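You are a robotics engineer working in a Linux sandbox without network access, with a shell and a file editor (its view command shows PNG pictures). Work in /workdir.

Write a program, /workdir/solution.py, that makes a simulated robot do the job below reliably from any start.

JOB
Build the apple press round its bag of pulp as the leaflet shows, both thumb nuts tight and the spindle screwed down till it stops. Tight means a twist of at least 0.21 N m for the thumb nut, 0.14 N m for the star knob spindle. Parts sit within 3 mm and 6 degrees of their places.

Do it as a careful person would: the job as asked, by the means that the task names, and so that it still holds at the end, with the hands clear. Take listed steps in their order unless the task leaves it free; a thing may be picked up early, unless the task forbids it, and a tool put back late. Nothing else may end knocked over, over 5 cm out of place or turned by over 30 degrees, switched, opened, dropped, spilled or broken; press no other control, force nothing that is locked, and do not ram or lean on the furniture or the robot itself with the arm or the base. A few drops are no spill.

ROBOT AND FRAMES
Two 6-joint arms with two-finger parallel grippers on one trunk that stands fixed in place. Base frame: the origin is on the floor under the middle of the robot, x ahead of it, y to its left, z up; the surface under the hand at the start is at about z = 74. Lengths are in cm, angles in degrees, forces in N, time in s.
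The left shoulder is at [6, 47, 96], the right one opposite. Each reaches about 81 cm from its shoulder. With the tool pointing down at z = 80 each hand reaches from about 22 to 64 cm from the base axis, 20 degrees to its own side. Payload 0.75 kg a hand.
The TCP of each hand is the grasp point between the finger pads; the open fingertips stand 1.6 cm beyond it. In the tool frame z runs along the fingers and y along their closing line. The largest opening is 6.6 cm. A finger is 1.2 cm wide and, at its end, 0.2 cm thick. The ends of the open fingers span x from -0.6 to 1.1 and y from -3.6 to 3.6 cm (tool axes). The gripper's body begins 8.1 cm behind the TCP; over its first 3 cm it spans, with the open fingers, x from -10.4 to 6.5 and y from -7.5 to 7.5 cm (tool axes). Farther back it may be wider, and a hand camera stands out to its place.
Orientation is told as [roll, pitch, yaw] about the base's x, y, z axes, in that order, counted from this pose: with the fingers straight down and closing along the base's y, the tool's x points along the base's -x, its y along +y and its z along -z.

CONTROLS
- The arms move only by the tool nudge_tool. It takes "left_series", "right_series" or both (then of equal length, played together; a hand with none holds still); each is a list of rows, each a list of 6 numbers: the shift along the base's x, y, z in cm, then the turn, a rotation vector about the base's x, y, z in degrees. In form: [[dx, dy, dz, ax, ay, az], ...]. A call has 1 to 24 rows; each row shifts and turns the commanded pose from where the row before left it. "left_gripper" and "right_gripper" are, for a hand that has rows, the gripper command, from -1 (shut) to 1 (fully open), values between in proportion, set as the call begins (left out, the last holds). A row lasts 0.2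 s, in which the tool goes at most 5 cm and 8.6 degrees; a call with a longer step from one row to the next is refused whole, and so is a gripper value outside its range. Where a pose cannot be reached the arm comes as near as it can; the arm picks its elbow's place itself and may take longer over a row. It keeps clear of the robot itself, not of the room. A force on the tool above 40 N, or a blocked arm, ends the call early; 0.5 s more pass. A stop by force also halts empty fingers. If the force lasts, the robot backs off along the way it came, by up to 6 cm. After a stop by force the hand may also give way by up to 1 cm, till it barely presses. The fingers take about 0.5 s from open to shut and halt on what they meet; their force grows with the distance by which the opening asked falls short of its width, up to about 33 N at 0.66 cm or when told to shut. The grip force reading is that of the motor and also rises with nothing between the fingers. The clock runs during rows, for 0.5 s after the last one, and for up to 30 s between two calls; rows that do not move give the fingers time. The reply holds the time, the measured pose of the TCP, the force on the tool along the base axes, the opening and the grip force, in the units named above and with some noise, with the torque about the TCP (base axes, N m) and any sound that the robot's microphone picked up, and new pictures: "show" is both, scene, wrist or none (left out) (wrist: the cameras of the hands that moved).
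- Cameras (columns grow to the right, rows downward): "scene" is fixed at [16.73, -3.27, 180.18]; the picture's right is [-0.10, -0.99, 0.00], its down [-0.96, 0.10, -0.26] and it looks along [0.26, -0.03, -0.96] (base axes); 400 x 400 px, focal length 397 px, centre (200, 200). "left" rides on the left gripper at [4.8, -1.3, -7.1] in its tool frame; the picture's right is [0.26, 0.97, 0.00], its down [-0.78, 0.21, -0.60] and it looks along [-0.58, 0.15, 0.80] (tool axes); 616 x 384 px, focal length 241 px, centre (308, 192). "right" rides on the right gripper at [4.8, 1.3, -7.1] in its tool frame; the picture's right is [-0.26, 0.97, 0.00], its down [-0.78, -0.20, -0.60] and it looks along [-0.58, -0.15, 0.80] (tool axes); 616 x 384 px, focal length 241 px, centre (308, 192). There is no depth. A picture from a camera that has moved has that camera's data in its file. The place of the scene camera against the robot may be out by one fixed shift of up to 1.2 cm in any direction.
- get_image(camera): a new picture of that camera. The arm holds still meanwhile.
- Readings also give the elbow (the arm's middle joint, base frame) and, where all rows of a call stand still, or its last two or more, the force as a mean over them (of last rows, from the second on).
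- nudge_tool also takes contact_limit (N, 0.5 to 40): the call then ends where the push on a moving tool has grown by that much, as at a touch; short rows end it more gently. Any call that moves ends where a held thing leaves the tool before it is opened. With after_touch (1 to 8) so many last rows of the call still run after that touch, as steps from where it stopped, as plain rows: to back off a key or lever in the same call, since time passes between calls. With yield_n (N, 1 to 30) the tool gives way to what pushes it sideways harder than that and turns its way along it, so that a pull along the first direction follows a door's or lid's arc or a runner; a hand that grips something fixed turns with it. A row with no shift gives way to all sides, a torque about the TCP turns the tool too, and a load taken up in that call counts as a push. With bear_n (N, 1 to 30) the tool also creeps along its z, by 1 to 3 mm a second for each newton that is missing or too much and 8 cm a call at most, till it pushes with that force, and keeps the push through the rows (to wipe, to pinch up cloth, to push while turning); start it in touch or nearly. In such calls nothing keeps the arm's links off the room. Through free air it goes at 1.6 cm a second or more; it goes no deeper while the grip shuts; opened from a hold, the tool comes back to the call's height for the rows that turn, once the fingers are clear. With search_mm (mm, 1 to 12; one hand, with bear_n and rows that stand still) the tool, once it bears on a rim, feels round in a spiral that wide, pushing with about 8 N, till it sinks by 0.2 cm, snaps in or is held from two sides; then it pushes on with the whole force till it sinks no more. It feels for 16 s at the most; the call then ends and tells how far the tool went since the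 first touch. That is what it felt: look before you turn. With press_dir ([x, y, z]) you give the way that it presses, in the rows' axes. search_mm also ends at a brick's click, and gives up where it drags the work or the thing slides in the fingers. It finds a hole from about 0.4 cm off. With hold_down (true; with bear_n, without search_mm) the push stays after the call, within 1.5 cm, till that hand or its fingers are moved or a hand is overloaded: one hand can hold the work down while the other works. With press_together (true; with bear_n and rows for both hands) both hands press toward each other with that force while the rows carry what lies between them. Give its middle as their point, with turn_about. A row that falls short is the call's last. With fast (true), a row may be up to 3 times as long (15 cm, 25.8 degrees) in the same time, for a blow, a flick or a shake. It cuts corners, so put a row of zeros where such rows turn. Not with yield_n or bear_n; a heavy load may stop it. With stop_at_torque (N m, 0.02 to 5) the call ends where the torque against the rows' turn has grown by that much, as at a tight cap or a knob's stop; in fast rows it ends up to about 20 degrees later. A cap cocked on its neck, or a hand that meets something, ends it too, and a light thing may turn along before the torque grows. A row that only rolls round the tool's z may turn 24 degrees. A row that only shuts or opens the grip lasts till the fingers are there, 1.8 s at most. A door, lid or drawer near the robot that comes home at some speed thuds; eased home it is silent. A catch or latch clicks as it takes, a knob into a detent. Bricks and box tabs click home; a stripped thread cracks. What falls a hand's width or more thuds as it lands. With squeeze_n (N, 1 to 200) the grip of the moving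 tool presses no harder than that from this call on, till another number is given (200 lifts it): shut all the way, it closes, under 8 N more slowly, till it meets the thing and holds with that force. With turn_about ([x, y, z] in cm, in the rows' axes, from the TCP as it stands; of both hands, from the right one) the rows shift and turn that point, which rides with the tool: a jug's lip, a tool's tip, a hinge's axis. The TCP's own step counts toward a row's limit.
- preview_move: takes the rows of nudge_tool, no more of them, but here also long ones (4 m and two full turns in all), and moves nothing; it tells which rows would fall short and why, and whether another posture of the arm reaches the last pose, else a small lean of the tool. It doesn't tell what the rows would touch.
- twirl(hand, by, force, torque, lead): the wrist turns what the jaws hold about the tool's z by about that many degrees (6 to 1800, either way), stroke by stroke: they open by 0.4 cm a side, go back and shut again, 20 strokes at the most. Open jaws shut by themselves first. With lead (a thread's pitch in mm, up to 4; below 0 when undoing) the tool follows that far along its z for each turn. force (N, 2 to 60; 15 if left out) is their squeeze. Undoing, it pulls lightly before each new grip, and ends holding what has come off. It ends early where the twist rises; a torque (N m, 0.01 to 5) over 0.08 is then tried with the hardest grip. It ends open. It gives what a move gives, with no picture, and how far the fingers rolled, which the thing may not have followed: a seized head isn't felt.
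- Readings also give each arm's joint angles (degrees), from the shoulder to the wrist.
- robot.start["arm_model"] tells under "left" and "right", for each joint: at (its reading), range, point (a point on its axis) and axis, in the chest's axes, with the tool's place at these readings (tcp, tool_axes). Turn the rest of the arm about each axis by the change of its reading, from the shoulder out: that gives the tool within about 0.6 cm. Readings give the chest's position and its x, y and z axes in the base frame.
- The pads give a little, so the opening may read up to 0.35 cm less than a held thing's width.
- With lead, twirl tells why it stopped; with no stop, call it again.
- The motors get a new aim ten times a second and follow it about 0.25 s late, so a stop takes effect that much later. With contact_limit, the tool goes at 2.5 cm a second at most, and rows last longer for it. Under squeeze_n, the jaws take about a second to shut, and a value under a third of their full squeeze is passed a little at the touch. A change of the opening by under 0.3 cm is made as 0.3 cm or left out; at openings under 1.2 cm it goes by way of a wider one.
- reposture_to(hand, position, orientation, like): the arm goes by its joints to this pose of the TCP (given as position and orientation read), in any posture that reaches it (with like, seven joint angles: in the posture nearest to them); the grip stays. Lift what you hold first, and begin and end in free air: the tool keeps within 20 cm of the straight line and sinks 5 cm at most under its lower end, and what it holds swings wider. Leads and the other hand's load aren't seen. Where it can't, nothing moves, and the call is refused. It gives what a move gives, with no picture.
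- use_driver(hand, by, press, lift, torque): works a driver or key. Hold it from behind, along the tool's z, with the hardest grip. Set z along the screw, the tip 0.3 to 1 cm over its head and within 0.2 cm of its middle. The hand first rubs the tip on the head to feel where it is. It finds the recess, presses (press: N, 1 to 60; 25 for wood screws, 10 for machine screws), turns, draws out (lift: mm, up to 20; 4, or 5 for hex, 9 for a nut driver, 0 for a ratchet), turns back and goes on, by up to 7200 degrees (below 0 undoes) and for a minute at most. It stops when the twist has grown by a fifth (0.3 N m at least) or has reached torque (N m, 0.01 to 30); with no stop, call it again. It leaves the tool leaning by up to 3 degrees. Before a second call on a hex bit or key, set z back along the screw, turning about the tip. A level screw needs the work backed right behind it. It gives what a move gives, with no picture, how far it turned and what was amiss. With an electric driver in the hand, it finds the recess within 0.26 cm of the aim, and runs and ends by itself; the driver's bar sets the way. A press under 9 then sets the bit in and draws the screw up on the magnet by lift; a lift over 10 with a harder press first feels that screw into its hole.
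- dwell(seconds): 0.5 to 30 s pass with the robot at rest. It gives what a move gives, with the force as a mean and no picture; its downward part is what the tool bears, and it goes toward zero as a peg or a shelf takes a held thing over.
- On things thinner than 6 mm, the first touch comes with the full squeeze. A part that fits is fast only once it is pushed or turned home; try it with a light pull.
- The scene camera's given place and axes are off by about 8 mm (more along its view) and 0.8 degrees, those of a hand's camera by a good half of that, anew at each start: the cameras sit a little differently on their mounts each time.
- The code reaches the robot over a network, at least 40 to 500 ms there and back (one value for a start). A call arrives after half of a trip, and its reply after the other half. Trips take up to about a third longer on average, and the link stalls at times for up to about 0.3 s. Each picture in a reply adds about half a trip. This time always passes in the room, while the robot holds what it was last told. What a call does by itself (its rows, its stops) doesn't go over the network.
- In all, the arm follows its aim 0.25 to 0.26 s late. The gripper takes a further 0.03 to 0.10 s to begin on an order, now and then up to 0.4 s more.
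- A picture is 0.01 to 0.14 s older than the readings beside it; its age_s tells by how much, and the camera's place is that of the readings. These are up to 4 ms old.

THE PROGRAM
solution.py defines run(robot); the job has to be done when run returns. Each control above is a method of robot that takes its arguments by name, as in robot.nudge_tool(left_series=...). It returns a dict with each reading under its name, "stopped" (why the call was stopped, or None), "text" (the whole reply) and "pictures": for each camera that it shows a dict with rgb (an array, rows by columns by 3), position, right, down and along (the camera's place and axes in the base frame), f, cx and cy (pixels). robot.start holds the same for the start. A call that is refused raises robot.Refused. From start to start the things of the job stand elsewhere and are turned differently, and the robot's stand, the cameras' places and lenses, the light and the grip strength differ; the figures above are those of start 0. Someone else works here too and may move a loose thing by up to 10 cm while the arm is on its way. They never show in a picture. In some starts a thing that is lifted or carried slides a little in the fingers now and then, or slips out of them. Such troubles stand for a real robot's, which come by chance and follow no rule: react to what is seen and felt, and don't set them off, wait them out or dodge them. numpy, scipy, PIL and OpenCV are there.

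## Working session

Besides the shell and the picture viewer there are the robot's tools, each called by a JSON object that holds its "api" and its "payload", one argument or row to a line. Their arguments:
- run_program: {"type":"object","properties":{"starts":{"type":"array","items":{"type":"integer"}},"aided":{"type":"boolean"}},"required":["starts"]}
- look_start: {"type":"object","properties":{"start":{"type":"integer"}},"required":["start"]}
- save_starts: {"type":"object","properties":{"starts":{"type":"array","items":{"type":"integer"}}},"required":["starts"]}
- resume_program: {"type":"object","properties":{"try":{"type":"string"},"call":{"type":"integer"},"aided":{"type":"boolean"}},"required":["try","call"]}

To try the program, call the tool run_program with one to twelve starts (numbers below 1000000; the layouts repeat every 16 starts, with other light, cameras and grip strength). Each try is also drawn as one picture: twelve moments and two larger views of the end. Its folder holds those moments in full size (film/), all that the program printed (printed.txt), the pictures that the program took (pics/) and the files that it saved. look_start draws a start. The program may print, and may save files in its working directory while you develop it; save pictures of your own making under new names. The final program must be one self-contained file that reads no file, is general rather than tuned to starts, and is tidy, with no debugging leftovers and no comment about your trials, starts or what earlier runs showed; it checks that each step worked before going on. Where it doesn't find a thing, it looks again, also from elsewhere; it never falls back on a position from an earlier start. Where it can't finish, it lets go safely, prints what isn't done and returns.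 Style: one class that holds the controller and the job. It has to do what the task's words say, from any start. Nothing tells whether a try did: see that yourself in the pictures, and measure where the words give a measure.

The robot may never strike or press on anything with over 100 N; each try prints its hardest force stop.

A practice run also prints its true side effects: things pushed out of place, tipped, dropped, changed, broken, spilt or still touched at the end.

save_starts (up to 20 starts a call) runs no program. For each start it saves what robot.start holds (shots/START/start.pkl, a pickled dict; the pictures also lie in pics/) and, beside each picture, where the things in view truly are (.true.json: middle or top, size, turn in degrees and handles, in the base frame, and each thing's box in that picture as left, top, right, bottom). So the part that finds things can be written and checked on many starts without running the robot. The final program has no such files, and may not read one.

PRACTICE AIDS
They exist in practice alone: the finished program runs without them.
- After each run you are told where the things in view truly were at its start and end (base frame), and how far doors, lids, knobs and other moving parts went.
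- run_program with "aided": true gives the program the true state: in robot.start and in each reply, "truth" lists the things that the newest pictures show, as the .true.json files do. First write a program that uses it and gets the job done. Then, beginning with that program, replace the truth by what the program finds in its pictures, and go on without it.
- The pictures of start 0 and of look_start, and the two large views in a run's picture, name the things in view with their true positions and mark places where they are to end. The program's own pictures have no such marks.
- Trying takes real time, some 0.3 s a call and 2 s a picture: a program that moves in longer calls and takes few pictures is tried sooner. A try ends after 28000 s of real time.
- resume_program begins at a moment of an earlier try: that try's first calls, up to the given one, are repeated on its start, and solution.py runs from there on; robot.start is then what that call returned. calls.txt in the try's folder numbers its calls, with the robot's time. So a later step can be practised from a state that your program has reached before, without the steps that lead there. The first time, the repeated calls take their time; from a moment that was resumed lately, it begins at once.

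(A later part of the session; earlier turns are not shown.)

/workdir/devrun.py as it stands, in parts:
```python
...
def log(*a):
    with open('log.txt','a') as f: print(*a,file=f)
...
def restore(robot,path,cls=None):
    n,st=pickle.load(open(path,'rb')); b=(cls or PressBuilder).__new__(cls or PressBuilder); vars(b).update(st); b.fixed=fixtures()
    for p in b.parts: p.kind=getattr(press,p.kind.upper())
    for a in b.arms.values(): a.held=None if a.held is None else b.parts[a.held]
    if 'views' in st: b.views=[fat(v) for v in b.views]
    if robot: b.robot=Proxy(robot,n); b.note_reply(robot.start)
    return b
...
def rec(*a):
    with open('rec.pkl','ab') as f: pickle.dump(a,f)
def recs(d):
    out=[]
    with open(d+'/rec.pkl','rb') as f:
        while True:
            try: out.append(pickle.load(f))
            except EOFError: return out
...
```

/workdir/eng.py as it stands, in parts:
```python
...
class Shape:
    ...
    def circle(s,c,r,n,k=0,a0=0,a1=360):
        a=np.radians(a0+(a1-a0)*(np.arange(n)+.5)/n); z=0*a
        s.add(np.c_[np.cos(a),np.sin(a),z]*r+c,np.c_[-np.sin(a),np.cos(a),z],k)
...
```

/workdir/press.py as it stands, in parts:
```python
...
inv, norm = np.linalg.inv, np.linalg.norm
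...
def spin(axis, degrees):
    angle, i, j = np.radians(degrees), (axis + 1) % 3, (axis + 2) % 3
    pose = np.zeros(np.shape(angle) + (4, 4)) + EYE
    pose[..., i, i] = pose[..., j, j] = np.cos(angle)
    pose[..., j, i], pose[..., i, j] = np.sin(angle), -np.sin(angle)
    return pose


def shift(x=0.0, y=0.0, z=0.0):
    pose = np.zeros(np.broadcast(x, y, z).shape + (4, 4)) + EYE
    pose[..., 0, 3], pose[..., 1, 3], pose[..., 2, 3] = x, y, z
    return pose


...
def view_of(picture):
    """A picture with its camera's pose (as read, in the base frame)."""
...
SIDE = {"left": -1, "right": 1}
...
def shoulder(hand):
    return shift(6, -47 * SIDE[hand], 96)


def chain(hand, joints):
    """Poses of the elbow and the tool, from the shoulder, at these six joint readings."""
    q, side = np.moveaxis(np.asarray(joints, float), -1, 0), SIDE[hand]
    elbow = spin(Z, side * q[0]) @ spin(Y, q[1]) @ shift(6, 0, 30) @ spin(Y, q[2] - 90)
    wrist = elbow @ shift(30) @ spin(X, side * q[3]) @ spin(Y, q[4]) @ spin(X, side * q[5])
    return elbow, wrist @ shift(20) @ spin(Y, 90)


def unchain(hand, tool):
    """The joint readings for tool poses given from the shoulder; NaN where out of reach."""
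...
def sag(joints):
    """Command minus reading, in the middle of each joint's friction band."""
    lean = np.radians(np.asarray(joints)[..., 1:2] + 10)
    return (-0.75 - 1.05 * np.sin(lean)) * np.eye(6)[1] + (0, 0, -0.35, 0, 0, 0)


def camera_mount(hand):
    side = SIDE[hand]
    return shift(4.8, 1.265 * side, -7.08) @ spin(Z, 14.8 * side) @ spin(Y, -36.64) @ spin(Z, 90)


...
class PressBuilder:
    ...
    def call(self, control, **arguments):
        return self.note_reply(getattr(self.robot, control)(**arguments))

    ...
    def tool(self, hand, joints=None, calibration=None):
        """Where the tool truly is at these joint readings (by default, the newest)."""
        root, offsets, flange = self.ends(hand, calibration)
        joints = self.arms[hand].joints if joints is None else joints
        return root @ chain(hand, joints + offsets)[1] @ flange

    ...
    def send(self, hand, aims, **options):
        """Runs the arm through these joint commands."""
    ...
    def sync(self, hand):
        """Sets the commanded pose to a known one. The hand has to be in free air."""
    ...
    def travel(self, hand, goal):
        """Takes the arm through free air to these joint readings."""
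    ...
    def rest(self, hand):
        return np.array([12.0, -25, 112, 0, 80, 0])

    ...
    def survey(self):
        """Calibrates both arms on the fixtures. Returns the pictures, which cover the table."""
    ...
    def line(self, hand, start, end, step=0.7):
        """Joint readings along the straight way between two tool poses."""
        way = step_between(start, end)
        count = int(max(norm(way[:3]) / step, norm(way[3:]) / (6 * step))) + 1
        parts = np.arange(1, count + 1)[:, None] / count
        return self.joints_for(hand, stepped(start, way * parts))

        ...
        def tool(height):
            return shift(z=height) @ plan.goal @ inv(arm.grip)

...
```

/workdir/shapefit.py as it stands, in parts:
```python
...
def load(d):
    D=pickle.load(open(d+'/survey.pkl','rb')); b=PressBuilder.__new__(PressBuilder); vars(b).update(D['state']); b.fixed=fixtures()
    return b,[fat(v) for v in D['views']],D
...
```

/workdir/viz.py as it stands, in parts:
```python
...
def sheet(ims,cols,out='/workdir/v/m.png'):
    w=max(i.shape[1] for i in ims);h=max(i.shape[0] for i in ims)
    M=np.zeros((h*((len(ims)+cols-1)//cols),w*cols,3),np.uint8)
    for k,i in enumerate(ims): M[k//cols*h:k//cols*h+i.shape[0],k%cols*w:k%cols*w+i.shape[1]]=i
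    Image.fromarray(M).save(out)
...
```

```bash
cd /workdir && ./lg 1000 130| grep -v -e '^  fix' -e '^  \[s' -e '^watch' -e ^lift
```

```text
/workdir/runs/017_start0
MOVE stave left w0.98 h8.36 t30 cost 5.1 drop 0.00 [ 8.5 34.   0.8]->[-5.  -1.6  3.5]
part [ 0.02 -0.05  0.   -0.2  -0.02  0.23] 0.74 90
at [ 0.14 -0.18  0.11] [-0.09  0.03  0.01] shut 0.9 0.98 [ 0.07 -0.1  -0.03]
grip [-0.03  0.06 -0.03 -0.08  0.41 -0.  ] 0.71 200
enter [ 0.13 -0.   -0.06] [ 0.    0.03 -0.08] [ 0.9 -2.3  1.7]
seat [-0.02  0.05  0.02] [ 3.9 -4.   5.2]
part [-0.04 -0.02 -0.01  0.34  0.29 -0.1 ] 0.73 185
MOVE stave right w2.37 h8.48 t18 cost 1.2 drop 0.00 [-5.  -1.6  3.5]->[5.  1.6 3.5]
part [-0.01 -0.01  0.   -0.02 -0.24  0.04] 0.83 93
at [ 0.18  0.02 -0.08] [ 0.05 -0.03 -0.12] shut 2.26 2.37 [-0.01  0.03  0.07]
grip [-0.    0.02 -0.01 -0.18 -0.35 -0.59] 0.75 179
enter [ 0.08 -0.07  0.2 ] [-0.1  -0.09 -0.56] [3.2 4.3 6.9]
grip [0.04 0.02 0.04 0.34 0.48 0.49] 0.76 181
enter [0.06 0.14 0.23] [-0.2  -0.1  -0.61] [4.  3.9 8.8]
grip [0.02 0.   0.05 0.07 1.42 0.16] 0.74 181
enter [-0.12  0.07 -0.14] [-0.02 -0.06 -0.28] [-2.1 -1.3  1.2]
seat [-0.02 -0.06 -0.32] [ 0.5 -0.2  2.5]
part [ 0.    0.07 -0.04  0.23  0.06 -0.59] 0.75 176
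CHECKPOINT stave9 150 cpu 4 clock 242.6
MOVE stave left w2.37 h8.47 t24 cost 4.9 drop 0.00 [ 8.5 28.2  0.8]->[-5.   1.6  3.5]
part [ 0.01 -0.01  0.01 -0.15  0.07  0.1 ] 0.84 90
at [-0.06 -0.02  0.05] [-0.06 -0.02  0.05] shut 2.26 2.37 [ 0.22 -0.01 -0.01]
grip [-0.14 -0.01 -0.03  0.12 -0.55 -0.31] 0.8 193
enter [-0.03  0.12 -0.23] [-0.02 -0.07  0.4 ] [ 3.1 -6.7  1.3]
seat [-0.06  0.05 -0.02] [ 1.8 -5.   5.1]
part [ 0.06 -0.08 -0.01 -0.21 -0.61 -0.01] 0.78 185
MOVE stave right w0.98 h8.37 t6 cost 1.0 drop 0.00 [-5.   1.6  3.5]->[ 5.  -1.6  3.5]
part [ 0.02 -0.   -0.01  0.32 -0.04 -0.68] 0.73 93
at [-0.12 -0.   -0.25] [-0.1  -0.01 -0.09] shut 0.9 0.98 [0.05 0.07 0.05]
grip [-0.04 -0.01  0.06 -0.05  0.11  0.34] 0.77 180
enter [ 0.03  0.11 -0.01] [-0.05 -0.1  -0.11] [2.1 1.1 3.8]
seat [-0.05 -0.07  0.06] [7.  5.6 8. ]
part [ 0.    0.05 -0.03  0.03  0.18  0.22] 0.79 174
CHECKPOINT stave8 217 cpu 7 clock 349.8
MOVE stave left w0.98 h8.36 t30 cost 8.3 drop 0.00 [ 8.5 22.4  0.8]->[-5.  -1.6  3.5]
part [ 0.   -0.03  0.   -0.1   0.08 -0.03] 0.73 90
at [-0.06 -0.16 -0.02] [ 0.07  0.02 -0.09] shut 0.9 0.98 [-0.07 -0.03  0.06]
grip [-0.06 -0.06  0.02  0.66  0.18  0.58] 0.76 108
enter [-0.05  0.07 -0.11] [-0.    0.1  -0.56] [ 2.9 -2.3  5.8]
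grip [-0.04  0.02  0.06  0.06  0.33 -0.16] 0.77 108
enter [-0.01 -0.01 -0.06] [ 0.07  0.03 -0.27] [-0.2  1.5  2.7]
seat [-0.09  0.15 -0.4 ] [ 5.6 -6.4  5.7]
part [ 0.01 -0.02 -0.08  1.26  0.8  -0.87] 0.74 101
MOVE stave right w2.37 h9.10 t24 cost 4.4 drop 0.70 [-5.  -1.6  3.5]->[3.1 4.3 3.5]
part [ 0.1  -0.02 -0.01 -0.08 -0.53 -0.18] 0.77 93
at [0.07 0.06 0.04] [ 0.01 -0.03 -0.02] shut 2.26 2.37 [-0.09  0.07  0.08]
grip [ 0.02  0.07 -0.13 -0.31 -0.14  0.3 ] 0.75 181
enter [-0.04 -0.04  0.  ] [ 0.08 -0.04  0.06] [-0.3 -0.6  2.3]
part [-0.07 -0.06  0.02  0.07  0.03 -0.46] 0.74 184
CHECKPOINT stave7 294 cpu 12 clock 456.2
MOVE stave left w0.98 h8.36 t30 cost 4.8 drop 0.00 [ 8.5 16.6  0.8]->[-5.  -1.6  3.5]
part [ 0.04 -0.01 -0.01  0.07 -0.23 -0.25] 0.76 90
at [ 0.02 -0.04 -0.11] [ 0.02 -0.05 -0.11] shut 0.9 0.98 [-0.01  0.03  0.09]
grip [-0.04 -0.   -0.09  0.04 -0.25  0.2 ] 0.73 196
enter [-0.03  0.07 -0.02] [ 0.02 -0.04  0.  ] [ 1.7 -2.8  1.4]
seat [ 0.06 -0.03 -0.01] [-7.5 10.8  1.8]
part [-0.1   0.05 -0.03 -0.18  0.3   0.29] 0.74 174
MOVE stave right w0.98 h8.37 t6 cost 0.8 drop 0.00 [-5.  -1.6  3.5]->[ 3.1 -4.3  3.5]
  ! 328 nudge_tool None {'right hand out of reach, approached as far as the arm can': 'row 12 (row 12: the arm would meet the othe
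Traceback (most recent call last):
  File "/workdir/devrun.py", line 44, in run
    try: f(robot)
         ~^^^^^^^
  File "solution.py", line 16, in run
    if pl.target is not S: b.move(p,b.plan(p,p.place,S))
                           ~~~~~~^^^^^^^^^^^^^^^^^^^^^^^
  File "/workdir/press.py", line 1211, in move
    self.fetch(part, plan)
    ~~~~~~~~~~^^^^^^^^^^^^
  File "/workdir/press.py", line 1162, in fetch
    self.travel(hand, self.joints_for(hand, part.pose @ hold.pose @ shift(z=-BACK_OFF)))
    ~~~~~~~~~~~^^^^^^^^^^^^^^^^^^^^^^^^^^^^^^^^^^^^^^^^^^^^^^^^^^^^^^^^^^^^^^^^^^^^^^^^^
  File "/workdir/press.py", line 796, in travel
    self.run_through(hand, stops)
    ~~~~~~~~~~~~~~~~^^^^^^^^^^^^^
  File "/workdir/press.py", line 805, in run_through
    self.follow(hand, arm.joints + (stop - arm.joints) * eased)
    ~~~~~~~~~~~^^^^^^^^^^^^^^^^^^^^^^^^^^^^^^^^^^^^^^^^^^^^^^^^
  File "/workdir/press.py", line 729, in follow
    self.send(hand, path + sag(path) + arm.trim + FRICTION * np.clip(way / 0.05, -1, 1))
    ~~~~~~~~~^^^^^^^^^^^^^^^^^^^^^^^^^^^^^^^^^^^^^^^^^^^^^^^^^^^^^^^^^^^^^^^^^^^^^^^^^^^
  File "/workdir/press.py", line 721, in send
    raise Trouble(f"the {hand} arm stopped short: {reply['stopped']}")
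press.Trouble: the right arm stopped short: None

END calls 328 wall 191 cpu 14
```

```bash
cd /workdir && grep '!' runs/017_start0/log.txt; cat > t6.py <<'E'
from devrun import *
R=recs('runs/017_start0'); n=0
for i,r in enumerate(R):
    if r[0]=='send' and 14<i<62:
        _,h,a0,aims,j0,j1,trim,t,held,F=r
        print(h[0],len(aims),'%.1f'%t,'daim',aims[-1]-a0,'dq',j1-j0,'off',aims[-1]-j1-sag(j1))
    elif r[0]=='steer' and 14<i<62: print('    steer',r[2],r[3],r[4])
E
python t6.py
```

```text
  ! 328 nudge_tool None {'right hand out of reach, approached as far as the arm can': 'row 12 (row 12: the arm would meet the other arm; short by 0.4 cm and 5.0 degrees)'}
l 6 142.8 daim [ 0.26 -5.4  -5.96 -2.63  9.95  6.45] dq [ 0.06 -5.78 -5.37 -2.78  9.7   6.77] off [ 0.07 -0.29 -1.33  0.14  0.41  0.28]
l 24 148.3 daim [ 42.22  -9.07  -4.29 -21.64 -10.32  66.18] dq [ 42.02  -9.02  -5.14 -21.49 -10.21  66.2 ] off [ 0.27 -0.47 -0.48 -0.01  0.3   0.26]
l 19 152.7 daim [  0.17  31.21 -23.57   0.62  -6.94  -1.2 ] dq [  0.38  30.27 -23.75   0.2   -6.02  -0.54] off [ 0.07  0.83 -0.3   0.41 -0.62 -0.4 ]
r 21 157.6 daim [  20.09   35.9    18.06  106.11  -59.24 -125.52] dq [  19.54   35.96   17.61  107.73  -59.18 -127.27] off [ 0.24  0.61  0.2  -1.43 -0.13  1.41]
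    steer 0 [ 0.07 -0.12 -0.25] [-0.07 -0.    0.62  0.37 -0.95 -0.48]
l 1 158.6 daim [-0.24  0.    1.25  0.19 -0.47  0.  ] dq [-0.04  0.29 -0.19  0.48 -0.11 -0.24] off [-0.18  0.48  1.24  0.12 -0.94 -0.19]
    steer 1 [ 0.15  0.02 -0.08] [-0.04 -0.29  0.8  -0.11 -0.85 -0.24]
l 1 159.4 daim [ 0.   -1.32  0.4   0.   -0.42  0.  ] dq [ 0.02 -0.03  0.33  0.07 -0.29  0.03] off [-0.2  -0.81  1.31  0.04 -1.08 -0.22]
    steer 2 [0.21 0.03 0.06] [-0.06 -0.26  0.47 -0.18 -0.56 -0.27]
l 1 160.3 daim [-0.02 -0.13  0.24 -0.35 -0.28  0.  ] dq [-0.01 -0.08  0.77 -0.04 -0.71 -0.23] off [-0.2  -0.86  0.78 -0.27 -0.65  0.01]
    steer 3 [ 0.17 -0.05  0.38] [-0.05 -0.18 -0.3  -0.14  0.15 -0.04]
l 1 161.2 daim [ 0.   -0.09 -1.05 -0.07  0.31  0.  ] dq [ 0.02 -0.12 -0.07 -0.17 -0.16 -0.03] off [-0.23 -0.83 -0.2  -0.17 -0.17  0.04]
    steer 4 [0.05 0.04 0.18] [-0.07 -0.06 -0.23  0.03  0.31 -0.02]
    steer 0 [ 0.02 -0.05 -0.3 ] [-0.06 -0.13  0.93  0.39 -1.06 -0.51]
l 1 163.1 daim [-0.04 -0.33  2.35  0.74 -1.69 -0.79] dq [ 0.   -0.56  2.33 -0.02 -2.14 -0.38] off [-0.25 -0.37 -0.58  0.52  0.51 -0.44]
    steer 1 [-0.03 -0.17  0.29] [-0.07  0.44 -1.4   0.41  1.08 -0.13]
l 1 164.0 daim [-0.03  1.66 -1.4   0.21  0.74  0.  ] dq [-0.01 -0.06 -0.33  0.11  0.52  0.04] off [-0.27  1.35 -1.66  0.62  0.72 -0.48]
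    steer 2 [ 0.04 -0.18  0.08] [-0.06  0.49 -1.07  0.3   0.55 -0.17]
l 1 164.8 daim [-0.03  0.25 -0.5   0.15  0.28  0.  ] dq [-0.02  0.93 -2.08  0.34  1.55 -0.02] off [-0.28  0.68 -0.08  0.43 -0.55 -0.46]
    steer 3 [ 0.13  0.01 -0.02] [-0.04 -0.43  1.01 -0.04 -1.   -0.15]
l 1 165.8 daim [-0.02 -1.66  1.4   0.   -0.74  0.  ] dq [-0.01 -0.33  1.36  0.16 -1.12 -0.4 ] off [-0.28 -0.66 -0.04  0.26 -0.17 -0.06]
    steer 4 [ 0.16 -0.08  0.34] [-0.02 -0.1  -0.35 -0.2   0.12  0.25]
l 1 166.7 daim [-0.01 -0.05 -1.08 -0.32  0.3   0.  ] dq [ 0.03 -0.44 -0.11 -0.06 -0.4  -0.12] off [-0.33 -0.28 -1.01  0.    0.53  0.06]
    steer 5 [-0.06  0.21 -0.31] [-0.05  0.33 -0.25 -0.14  0.52  0.37]
l 1 167.5 daim [-0.03  1.61 -0.12 -0.07  0.26  0.53] dq [-0.03  0.22 -0.17  0.08  0.7   0.  ] off [-0.33  1.11 -0.97 -0.15  0.09  0.59]
    steer 6 [ 0.13 -0.   -0.06] [-0.03  0.12 -0.08 -0.22 -0.18  0.37]
l 4 169.0 daim [ 0.2   0.55  1.82  0.39 -1.76 -0.74] dq [-0.01  0.64  0.69 -0.07 -1.46  0.4 ] off [-0.11  1.03  0.16  0.31 -0.21 -0.55]
l 2 170.0 daim [-0.    0.28  0.43  0.1  -0.69 -0.16] dq [-0.03  0.37  0.49  0.22 -0.92 -0.17] off [-0.08  0.95  0.11  0.19  0.02 -0.55]
l 6 173.4 daim [-0.73 -8.13  7.19  0.45 -0.41 -0.39] dq [-0.55 -6.41  6.41  0.47 -0.21 -0.61] off [-0.29 -0.86  0.59  0.2  -0.56 -0.07]
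l 30 182.8 daim [-43.06 -71.52  51.6   -8.88  39.02  17.57] dq [-43.16 -73.22  51.88  -8.44  38.2   16.84] off [-0.2  -0.32  0.33 -0.13  0.15  0.49]
l 4 184.2 daim [ 0.24 -0.91  8.41  0.03 -7.72 -0.77] dq [-0.17 -0.94  8.45  0.02 -7.4  -0.09] off [ 0.22 -0.3   0.29 -0.12 -0.16 -0.2 ]
r 21 189.2 daim [  17.92   14.98  -42.5  -117.97   28.23  165.26] dq [  17.63   14.89  -42.04 -117.74   28.61  164.87] off [ 0.32  0.75 -0.42 -0.52 -0.06  0.66]
    steer 0 [ 0.2   0.14 -0.93] [ 0.09  0.89  0.6  -0.79 -1.89  0.8 ]
r 1 190.4 daim [-0.08  1.08  1.1  -0.44 -1.65  0.34] dq [ 0.12  0.86  0.72 -0.86 -2.15  1.12] off [ 0.2   0.75  0.32 -0.09  0.13 -0.02]
    steer 1 [ 0.   -0.04  0.02] [-0.03  0.03 -0.13  0.06  0.25 -0.32]
r 4 191.8 daim [-0.96  3.15 -1.39 -0.34 -2.66 -0.4 ] dq [-0.34  3.04 -0.47 -0.4  -2.16 -0.  ] off [-0.43  0.9  -0.59 -0.02 -0.37 -0.42]
    steer 0 [ 0.18  0.02 -0.08] [-0.18  0.17 -0.08  0.1  -0.37 -0.1 ]
r 1 192.7 daim [0. 0. 0. 0. 0. 0.] dq [-0.    0.04 -0.09  0.01  0.05 -0.02] off [-0.43  0.86 -0.5  -0.03 -0.42 -0.4 ]
    steer 1 [ 0.16  0.   -0.09] [-0.18  0.13  0.01  0.08 -0.42 -0.08]
r 1 193.6 daim [-0.09  0.07  0.    0.   -0.21  0.  ] dq [-0.11  0.   -0.01  0.08 -0.29 -0.16] off [-0.41  0.93 -0.49 -0.11 -0.33 -0.23]
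    steer 2 [ 0.05 -0.03 -0.12] [-0.07  0.13  0.02  0.01 -0.13  0.08]
r 5 196.3 daim [ 0.1  -3.22 -1.42  0.92  3.4  -1.1 ] dq [ 0.01 -1.61 -1.43  0.65  3.47 -0.9 ] off [-0.3  -0.82 -0.4   0.23 -0.42 -0.37]
r 18 200.6 daim [ -5.81  21.5  -36.78   3.64  15.45  -9.95] dq [ -5.7   19.62 -35.73   3.83  14.66  -9.85] off [-0.41  1.3  -1.45  0.04  0.36 -0.47]
l 29 207.7 daim [ 17.34  75.82 -59.43  49.69 -19.67 -80.15] dq [ 17.25  75.65 -58.71  48.91 -19.76 -79.9 ] off [ 0.16  1.17 -0.77  0.75  0.06 -0.4 ]
    steer 0 [ 0.08  0.07 -0.28] [ 0.07  0.45 -0.3  -0.18 -0.12  0.15]
r 1 208.6 daim [ 0.43  0.13  0.33 -0.27  0.    0.  ] dq [ 0.01  0.1   0.03 -0.13  0.29 -0.19] off [ 0.15  1.21 -0.84 -0.16  0.02 -0.19]
    steer 1 [ 0.16  0.25 -0.13] [ 0.06  0.35 -0.33 -0.04 -0.41  0.34]
```

```bash
cd /workdir && cat > solution.py <<'E'
import sys; sys.path.insert(0,'/workdir')
from devrun import *
@guard
def run(robot):
    b=restore(robot,'/workdir/runs/014_start0/survey.ck')
    rng=np.random.default_rng(0)
    for h,q in (('left',[52,48,30,40,72,-20.]),('right',[42,25,65,20,70,30.])):
        q=np.array(q); log(b.tool(h,q)[:3,3]); b.travel(h,q); b.sync(h); a=b.arms[h]
        for rep in range(3):
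          for sg in (1,-1):
            for k in range(8):
                b.send(h,[a.aim+sg*np.array([0,.4,-.8,0,.4,0])]); b.send(h,[a.aim])
        for rep in range(3):
          for sg in (1,-1):
            for k in range(10):
                b.send(h,[a.aim+sg*np.array([.2,.3,.3,.3,.3,.3])])
        b.sync(h); rec('sync')
        b.travel(h,b.rest(h))
E
```

```text
(no output)
```

{"api": "resume_program", "payload": {
  "try": "014_start0",
  "call": 61
}}

```text
start 0: the program ran to its end; ended at 427 s after 322 calls; force stops 0; side effects: none; picture: runs/018_start0/film.png
truly, at the start (base frame, cm): stave middle [56.5, 26.0, 79.1], turned -90.0 degrees; stave middle [56.5, 20.2, 79.1], turned -90.0 degrees; stave middle [56.5, 14.4, 79.1], turned -90.0 degrees; stave middle [56.5, 8.6, 79.1], turned -90.0 degrees; stave middle [48.0, 26.0, 79.1], turned -90.0 degrees; stave middle [48.0, 20.2, 79.1], turned -90.0 degrees; stave middle [48.0, 14.4, 79.1], turned -90.0 degrees; stave middle [48.0, 8.6, 79.1], turned -90.0 degrees; stave middle [39.5, 26.0, 79.1], turned -90.0 degrees; stave middle [39.5, 20.2, 79.1], turned -90.0 degrees; steel hoop middle [32.5, -29.8, 75.8], turned 12.0 degrees; apple pulp bag middle [41.0, -44.1, 78.9], turned -95.0 degrees; pressing plate middle [50.5, -27.0, 76.8], turned -90.0 degrees; cross beam middle [58.5, -34.0, 76.9], turned -90.0 degrees; black sleeve middle [31.5, 12.4, 76.7], turned 36.0 degrees; black sleeve middle [27.7, -2.3, 74.8], turned -91.0 degrees
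truly, at the end (base frame, cm): stave middle [56.5, 26.0, 79.1], turned -90.0 degrees; stave middle [56.5, 20.2, 79.1], turned -90.0 degrees; stave middle [56.5, 14.4, 79.1], turned -90.0 degrees; stave middle [56.5, 8.6, 79.1], turned -90.0 degrees; stave middle [48.0, 26.0, 79.1], turned -90.0 degrees; stave middle [48.0, 20.2, 79.1], turned -90.0 degrees; stave middle [48.0, 14.4, 79.1], turned -90.0 degrees; stave middle [48.0, 8.6, 79.1], turned -90.0 degrees; stave middle [39.5, 26.0, 79.1], turned -90.0 degrees; stave middle [39.5, 20.2, 79.1], turned -90.0 degrees; steel hoop middle [32.5, -29.8, 75.8], turned 12.0 degrees; apple pulp bag middle [41.0, -44.1, 78.9], turned -95.0 degrees; pressing plate middle [50.5, -27.0, 76.8], turned -90.0 degrees; cross beam middle [58.5, -34.0, 76.9], turned -90.0 degrees; black sleeve middle [31.5, 12.4, 76.7], turned 36.0 degrees; black sleeve middle [27.7, -2.3, 74.8], turned -91.0 degrees
```

```bash
cd /workdir && ./lg; cat plot.py | head -20; cat > t6.py <<'E'
from devrun import *
import glob
R=[r for r in recs(sorted(glob.glob('runs/*'))[-1]) if r[0]=='send' and len(r[3])==1]
ims=[]
for h in SIDE:
    A=np.array([r[3][-1] for r in R if r[1]==h]); Q=np.array([r[5] for r in R if r[1]==h]); off=A-Q-sag(Q)
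    for j in range(6):
        im=np.full((170,800,3),255,np.uint8)
        for y in (-1,-.5,0,.5,1): cv2.line(im,(0,int(85-y*50)),(800,int(85-y*50)),(200,200,200))
        P=np.c_[np.arange(len(off))*5,85-off[:,j]*50].astype(np.int32); cv2.polylines(im,[P],False,(0,0,255)); 
        for p in P: cv2.circle(im,tuple(map(int,p)),2,(0,0,0),-1)
        cv2.putText(im,h+str(j),(3,14),0,.5,(255,0,0)); ims.append(im)
sheet([ims[k//2+6*(k%2)] for k in range(12)],2)
E
python t6.py
```

```text
/workdir/runs/018_start0
[-11.54  -2.7   31.31]
[-5.53  2.21 28.66]
END calls 383 wall 88 cpu 1
import numpy as np, cv2
def plot(curves,w=420,h=300,title=''):
    im=np.full((h,w,3),255,np.uint8); A=np.vstack([np.c_[x,y] for x,y in curves]); lo=A.min(0); hi=A.max(0)+1e-9
    cols=[(200,0,0),(0,140,0),(0,0,220),(200,120,0),(160,0,160),(0,150,150)]
    f=lambda P:np.c_[35+(P[:,0]-lo[0])/(hi[0]-lo[0])*(w-45),h-20-(P[:,1]-lo[1])/(hi[1]-lo[1])*(h-40)].astype(np.int32)
    for k,(x,y) in enumerate(curves):
        p=f(np.c_[x,y]); cv2.polylines(im,[p],False,cols[k%6],1,cv2.LINE_AA)
        for q in p: cv2.circle(im,tuple(map(int,q)),2,cols[k%6],-1)
    cv2.putText(im,f'{title} x {lo[0]:.2f}..{hi[0]:.2f} y {lo[1]:.2f}..{hi[1]:.2f}',(3,12),0,.42,(0,0,0),1,cv2.LINE_AA); return im
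```

View /workdir/v/m.png

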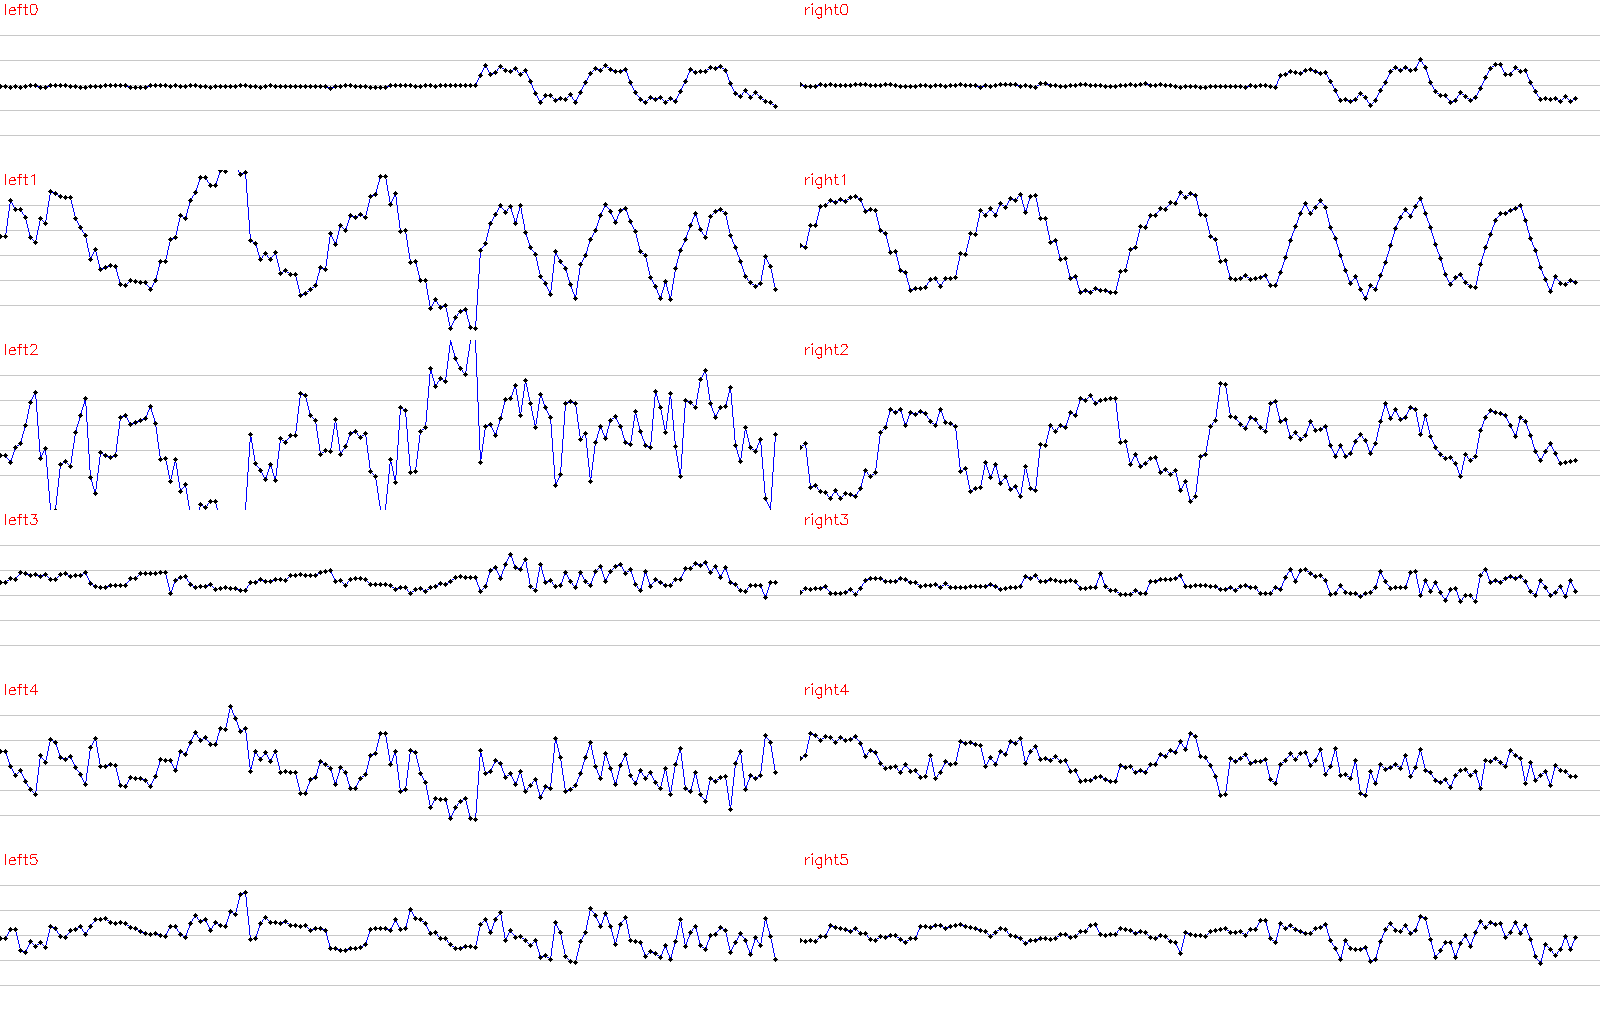

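```bash
cd /workdir && cat > solution.py <<'E'
import sys; sys.path.insert(0,'/workdir')
from devrun import *
def rp(b,hand,aim):
    arm=b.arms[hand]; a0=arm.aim; j0=arm.joints
    pose = shoulder(hand) @ chain(hand, aim)[1] @ spin(Y, 180)
    angles = Rotation.from_matrix(pose[:3, :3]).as_euler("xyz", degrees=True)
    r=b.call("reposture_to", hand=hand, position=pose[:3, 3].tolist(), orientation=angles.tolist(), like=np.insert(aim, 2, 0).tolist())
    arm.aim=aim; rec('send',hand,a0,np.array([aim]),j0,arm.joints,0,r['clock'],False,0)
@guard
def run(robot):
    b=restore(robot,'/workdir/runs/014_start0/survey.ck')
    for h,q in (('left',[52,48,30,40,72,-20.]),('right',[42,25,65,20,70,30.])):
        q=np.array(q); b.travel(h,q); b.sync(h); a=b.arms[h]
        for rep in range(2):
          for sg in (1,-1):
            for k in range(10): rp(b,h,a.aim+sg*np.array([0,.4,-.8,0,.4,0]))
        for rep in range(2):
          for sg in (1,-1):
            for k in range(10): rp(b,h,a.aim+sg*np.array([.2,.3,.3,.3,.3,.3]))
        for rep in range(2):
          for sg in (1,-1):
            for k in range(15):
                a0=a.aim; j0=a.joints; d=sg*np.array([.2,.3,.3,.3,.3,.3])/2
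                b.send(h,[a0+(0,-2,0,0,0,0),a0+d] if 0 else [a0+d])
        b.travel(h,b.rest(h))
E
```

```text
(no output)
```

{"api": "resume_program", "payload": {
  "try": "014_start0",
  "call": 61
}}

```text
start 0: the program ran to its end; ended at 399 s after 288 calls; force stops 0; side effects: none; picture: runs/019_start0/film.png
truly, at the start (base frame, cm): stave middle [56.5, 26.0, 79.1], turned -90.0 degrees; stave middle [56.5, 20.2, 79.1], turned -90.0 degrees; stave middle [56.5, 14.4, 79.1], turned -90.0 degrees; stave middle [56.5, 8.6, 79.1], turned -90.0 degrees; stave middle [48.0, 26.0, 79.1], turned -90.0 degrees; stave middle [48.0, 20.2, 79.1], turned -90.0 degrees; stave middle [48.0, 14.4, 79.1], turned -90.0 degrees; stave middle [48.0, 8.6, 79.1], turned -90.0 degrees; stave middle [39.5, 26.0, 79.1], turned -90.0 degrees; stave middle [39.5, 20.2, 79.1], turned -90.0 degrees; steel hoop middle [32.5, -29.8, 75.8], turned 12.0 degrees; apple pulp bag middle [41.0, -44.1, 78.9], turned -95.0 degrees; pressing plate middle [50.5, -27.0, 76.8], turned -90.0 degrees; cross beam middle [58.5, -34.0, 76.9], turned -90.0 degrees; black sleeve middle [31.5, 12.4, 76.7], turned 36.0 degrees; black sleeve middle [27.7, -2.3, 74.8], turned -91.0 degrees
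truly, at the end (base frame, cm): stave middle [56.5, 26.0, 79.1], turned -90.0 degrees; stave middle [56.5, 20.2, 79.1], turned -90.0 degrees; stave middle [56.5, 14.4, 79.1], turned -90.0 degrees; stave middle [56.5, 8.6, 79.1], turned -90.0 degrees; stave middle [48.0, 26.0, 79.1], turned -90.0 degrees; stave middle [48.0, 20.2, 79.1], turned -90.0 degrees; stave middle [48.0, 14.4, 79.1], turned -90.0 degrees; stave middle [48.0, 8.6, 79.1], turned -90.0 degrees; stave middle [39.5, 26.0, 79.1], turned -90.0 degrees; stave middle [39.5, 20.2, 79.1], turned -90.0 degrees; steel hoop middle [32.5, -29.8, 75.8], turned 12.0 degrees; apple pulp bag middle [41.0, -44.1, 78.9], turned -95.0 degrees; pressing plate middle [50.5, -27.0, 76.8], turned -90.0 degrees; cross beam middle [58.5, -34.0, 76.9], turned -90.0 degrees; black sleeve middle [31.5, 12.4, 76.7], turned 36.0 degrees; black sleeve middle [27.7, -2.3, 74.8], turned -91.0 degrees
```

```bash
cd /workdir && ./lg; python t6.py
```

```text
/workdir/runs/019_start0
END calls 349 wall 74 cpu 1
```

View /workdir/v/m.png

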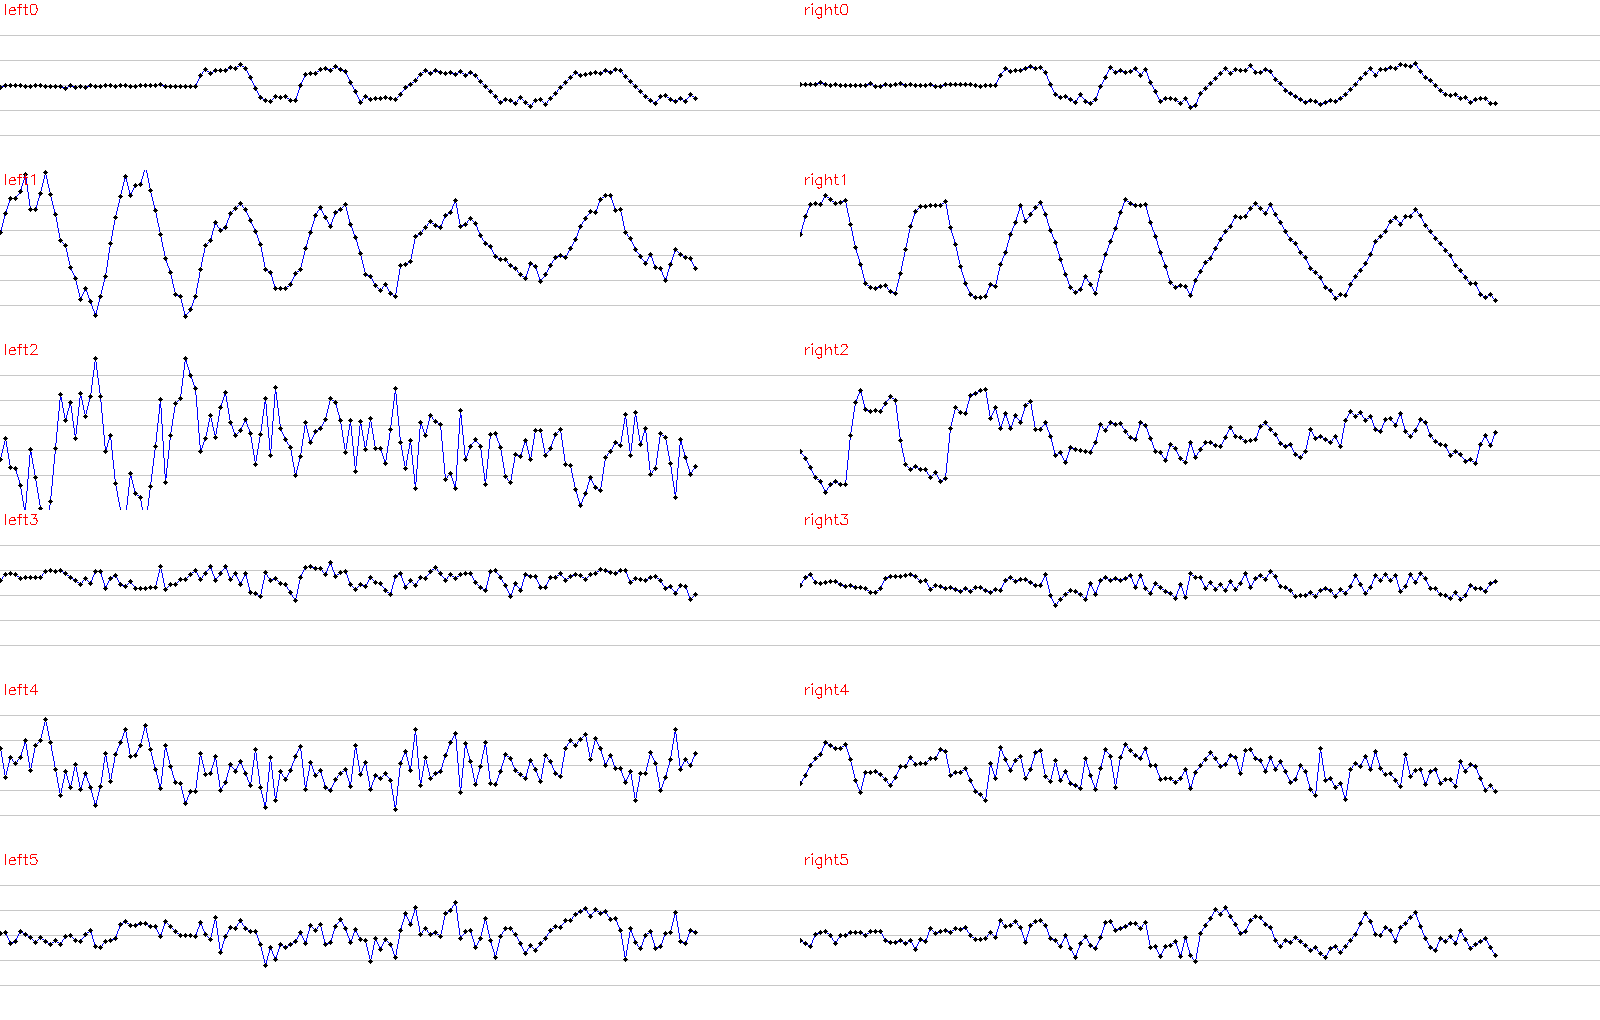

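```bash
cd /workdir && cat > t6.py <<'E'
from devrun import *
np.set_printoptions(precision=3)
for k in range(6):
    s=pickle.load(open(f'shots/{k}/start.pkl','rb'))
    for h in SIDE:
        pose=shift(*s[h+'_position']); pose[:3,:3]=Rotation.from_euler('xyz',s[h+'_orientation'],degrees=True).as_matrix()
        q1=unchain(h,inv(shoulder(h))@pose@spin(Y,180)); q2=np.delete(s[h+'_joint angles'],2); q3=np.delete(s['arm_model'][h]['at'],2)
        q4=unchain(h,inv(shoulder(h))@view_of(s['pictures'][h]).pose@inv(camera_mount(h)))
        print(k,h,'pose',q1-q3,'read',q2-q3,'cam',q4-q3,'pos',(shoulder(h)@chain(h,q3)[1])[:3,3]-pose[:3,3])
print(s['left_position'],s['left_orientation'],s['left_joint angles'],s['left_elbow'],s['chest position'],s['pictures']['left']['position'],s['pictures']['left']['along'])
E
python t6.py
```

```text
0 left pose [ 0.016 -0.112  0.093 -0.038 -0.062  0.013] read [0.03 0.03 0.01 0.04 0.04 0.03] cam [-0.01  -0.206  0.18   0.033 -0.029  0.136] pos [ 0.022 -0.022 -0.023]
0 right pose [-0.007 -0.124  0.121 -0.001  0.009  0.084] read [-0.01  0.05  0.05 -0.02 -0.01 -0.01] cam [-0.066 -0.024 -0.021 -0.052  0.086 -0.05 ] pos [ 0.021  0.044 -0.049]
1 left pose [-0.028 -0.11   0.057  0.027  0.008  0.06 ] read [ 0.02  0.04 -0.02  0.    0.05  0.01] cam [ 0.026 -0.174  0.137 -0.038 -0.032  0.175] pos [ 0.038 -0.023 -0.025]
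1 right pose [-0.004 -0.205  0.244  0.005 -0.087  0.061] read [ 0.01  0.03 -0.02 -0.02  0.   -0.02] cam [-0.035 -0.21   0.276 -0.081 -0.124 -0.049] pos [ 0.022  0.038 -0.069]
2 left pose [ 0.049 -0.091  0.07  -0.075 -0.025  0.105] read [ 0.    0.02  0.05  0.   -0.02 -0.04] cam [-0.035 -0.051  0.003 -0.003 -0.001  0.048] pos [ 0.025 -0.02  -0.023]
2 right pose [ 0.018 -0.113  0.083 -0.082  0.012  0.061] read [ 0.    0.05  0.04  0.01  0.05 -0.05] cam [ 0.08  -0.254  0.342 -0.061 -0.066  0.161] pos [ 0.008  0.033 -0.063]
3 left pose [ 0.03  -0.132  0.116 -0.072 -0.039  0.129] read [-0.03  0.05  0.02  0.   -0.03  0.04] cam [ 0.037 -0.129  0.088 -0.003  0.026 -0.042] pos [ 0.044 -0.021 -0.022]
3 right pose [ 0.003 -0.006 -0.049 -0.022  0.077  0.059] read [ 0.   -0.03 -0.02  0.   -0.03 -0.05] cam [-0.063 -0.05  -0.015 -0.018  0.064  0.14 ] pos [ 0.002  0.015 -0.03 ]
4 left pose [ 0.021 -0.062  0.047 -0.042  0.014  0.046] read [ 0.05  0.04  0.02 -0.04  0.04 -0.02] cam [-0.077 -0.091  0.051  0.025  0.014  0.006] pos [ 0.025 -0.023 -0.009]
4 right pose [ 0.002 -0.144  0.151  0.004 -0.017  0.048] read [ 0.02 -0.03  0.01 -0.02  0.05 -0.03] cam [ 0.06  -0.252  0.336 -0.031 -0.064  0.114] pos [ 0.031  0.04  -0.051]
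5 left pose [ 0.031 -0.092  0.049 -0.034  0.066  0.108] read [ 0.04 -0.02  0.03  0.04  0.01  0.02] cam [ 0.107 -0.136  0.098 -0.102 -0.037  0.173] pos [ 0.044 -0.039 -0.035]
5 right pose [-0.01  -0.072  0.055 -0.001  0.016  0.04 ] read [-0.04 -0.05  0.05  0.    0.    0.  ] cam [ 0.009  0.083 -0.216 -0.114  0.05   0.054] pos [ 0.007  0.032 -0.032]
[30.2, 18.46, 109.4] [0.9, 0.8, -0.1] [49.7, 4.1, 0.0, 78.5, 0.1, 98.6, 49.5] [11.2, 40.8, 125.51] [-0.01, 0.0, 96.0] [ 25.47  17.07 116.52] [ 0.568  0.164 -0.807]
```

```bash
cd /workdir && cat > solution.py <<'E'
import sys; sys.path.insert(0,'/workdir')
from devrun import *
@guard
def run(robot):
    b=restore(robot,'/workdir/runs/014_start0/survey.ck')
    for h,q in (('left',[52,48,30,40,72,-20.]),('right',[42,25,65,20,70,30.])):
        q=np.array(q); b.travel(h,q); b.sync(h); a=b.arms[h]
        for d in ([0,.4,-.8,0,.4,0],[.2,.3,.3,.3,.3,.3]):
          for rep in range(2):
            for sg in (1,-1):
              for k in range(12):
                b.send(h,[a.aim+sg*np.array(d)]); r=b.robot.last
                rec('raw',h,a.aim,a.joints,np.delete(r[h+'_joint angles'],2),r[h+'_position'],r[h+'_orientation'],r[h+'_elbow'])
        b.travel(h,b.rest(h))
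E
cat > t6.py <<'E'
from devrun import *
import glob
R=[r for r in recs(sorted(glob.glob('runs/*'))[-1]) if r[0]=='raw']
ims=[]
for h in SIDE:
    A,Q,J=[np.array([r[k] for r in R if r[1]==h]) for k in (2,3,4)]
    print((Q-J).mean(0),(Q-J).std(0))
    for j in range(6):
        im=np.full((150,800,3),255,np.uint8)
        for y in (-1,-.5,0,.5,1): cv2.line(im,(0,int(75-y*45)),(800,int(75-y*45)),(200,200,200))
        for off,c in ((A-Q-sag(Q),(0,0,255)),(A-J-sag(Q),(255,0,0))):
            P=np.c_[np.arange(len(off))*8,75-off[:,j]*45].astype(np.int32); cv2.polylines(im,[P],False,c,1,cv2.LINE_AA)
        cv2.putText(im,h+str(j),(3,14),0,.5,(255,0,0)); ims.append(im)
sheet([ims[k//2+6*(k%2)] for k in range(12)],2)
E
```

```text
(no output)
```

{"api": "resume_program", "payload": {
  "try": "014_start0",
  "call": 61
}}

```text
start 0: the program ran to its end; ended at 322 s after 200 calls; force stops 0; side effects: none; picture: runs/020_start0/film.png
truly, at the start (base frame, cm): stave middle [56.5, 26.0, 79.1], turned -90.0 degrees; stave middle [56.5, 20.2, 79.1], turned -90.0 degrees; stave middle [56.5, 14.4, 79.1], turned -90.0 degrees; stave middle [56.5, 8.6, 79.1], turned -90.0 degrees; stave middle [48.0, 26.0, 79.1], turned -90.0 degrees; stave middle [48.0, 20.2, 79.1], turned -90.0 degrees; stave middle [48.0, 14.4, 79.1], turned -90.0 degrees; stave middle [48.0, 8.6, 79.1], turned -90.0 degrees; stave middle [39.5, 26.0, 79.1], turned -90.0 degrees; stave middle [39.5, 20.2, 79.1], turned -90.0 degrees; steel hoop middle [32.5, -29.8, 75.8], turned 12.0 degrees; apple pulp bag middle [41.0, -44.1, 78.9], turned -95.0 degrees; pressing plate middle [50.5, -27.0, 76.8], turned -90.0 degrees; cross beam middle [58.5, -34.0, 76.9], turned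 -90.0 degrees; black sleeve middle [31.5, 12.4, 76.7], turned 36.0 degrees; black sleeve middle [27.7, -2.3, 74.8], turned -91.0 degrees
truly, at the end (base frame, cm): stave middle [56.5, 26.0, 79.1], turned -90.0 degrees; stave middle [56.5, 20.2, 79.1], turned -90.0 degrees; stave middle [56.5, 14.4, 79.1], turned -90.0 degrees; stave middle [56.5, 8.6, 79.1], turned -90.0 degrees; stave middle [48.0, 26.0, 79.1], turned -90.0 degrees; stave middle [48.0, 20.2, 79.1], turned -90.0 degrees; stave middle [48.0, 14.4, 79.1], turned -90.0 degrees; stave middle [48.0, 8.6, 79.1], turned -90.0 degrees; stave middle [39.5, 26.0, 79.1], turned -90.0 degrees; stave middle [39.5, 20.2, 79.1], turned -90.0 degrees; steel hoop middle [32.5, -29.8, 75.8], turned 12.0 degrees; apple pulp bag middle [41.0, -44.1, 78.9], turned -95.0 degrees; pressing plate middle [50.5, -27.0, 76.8], turned -90.0 degrees; cross beam middle [58.5, -34.0, 76.9], turned -90.0 degrees; black sleeve middle [31.5, 12.4, 76.7], turned 36.0 degrees; black sleeve middle [27.7, -2.3, 74.8], turned -91.0 degrees
```

```bash
cd /workdir && ./lg; python t6.py
```

```text
/workdir/runs/020_start0
END calls 261 wall 54 cpu 1
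[-0.02 -0.22  0.32  0.04 -0.11 -0.04] [0.03 0.1  0.2  0.05 0.11 0.08]
[ 0.   -0.13  0.13 -0.04 -0.03  0.05] [0.02 0.04 0.07 0.05 0.06 0.05]
```

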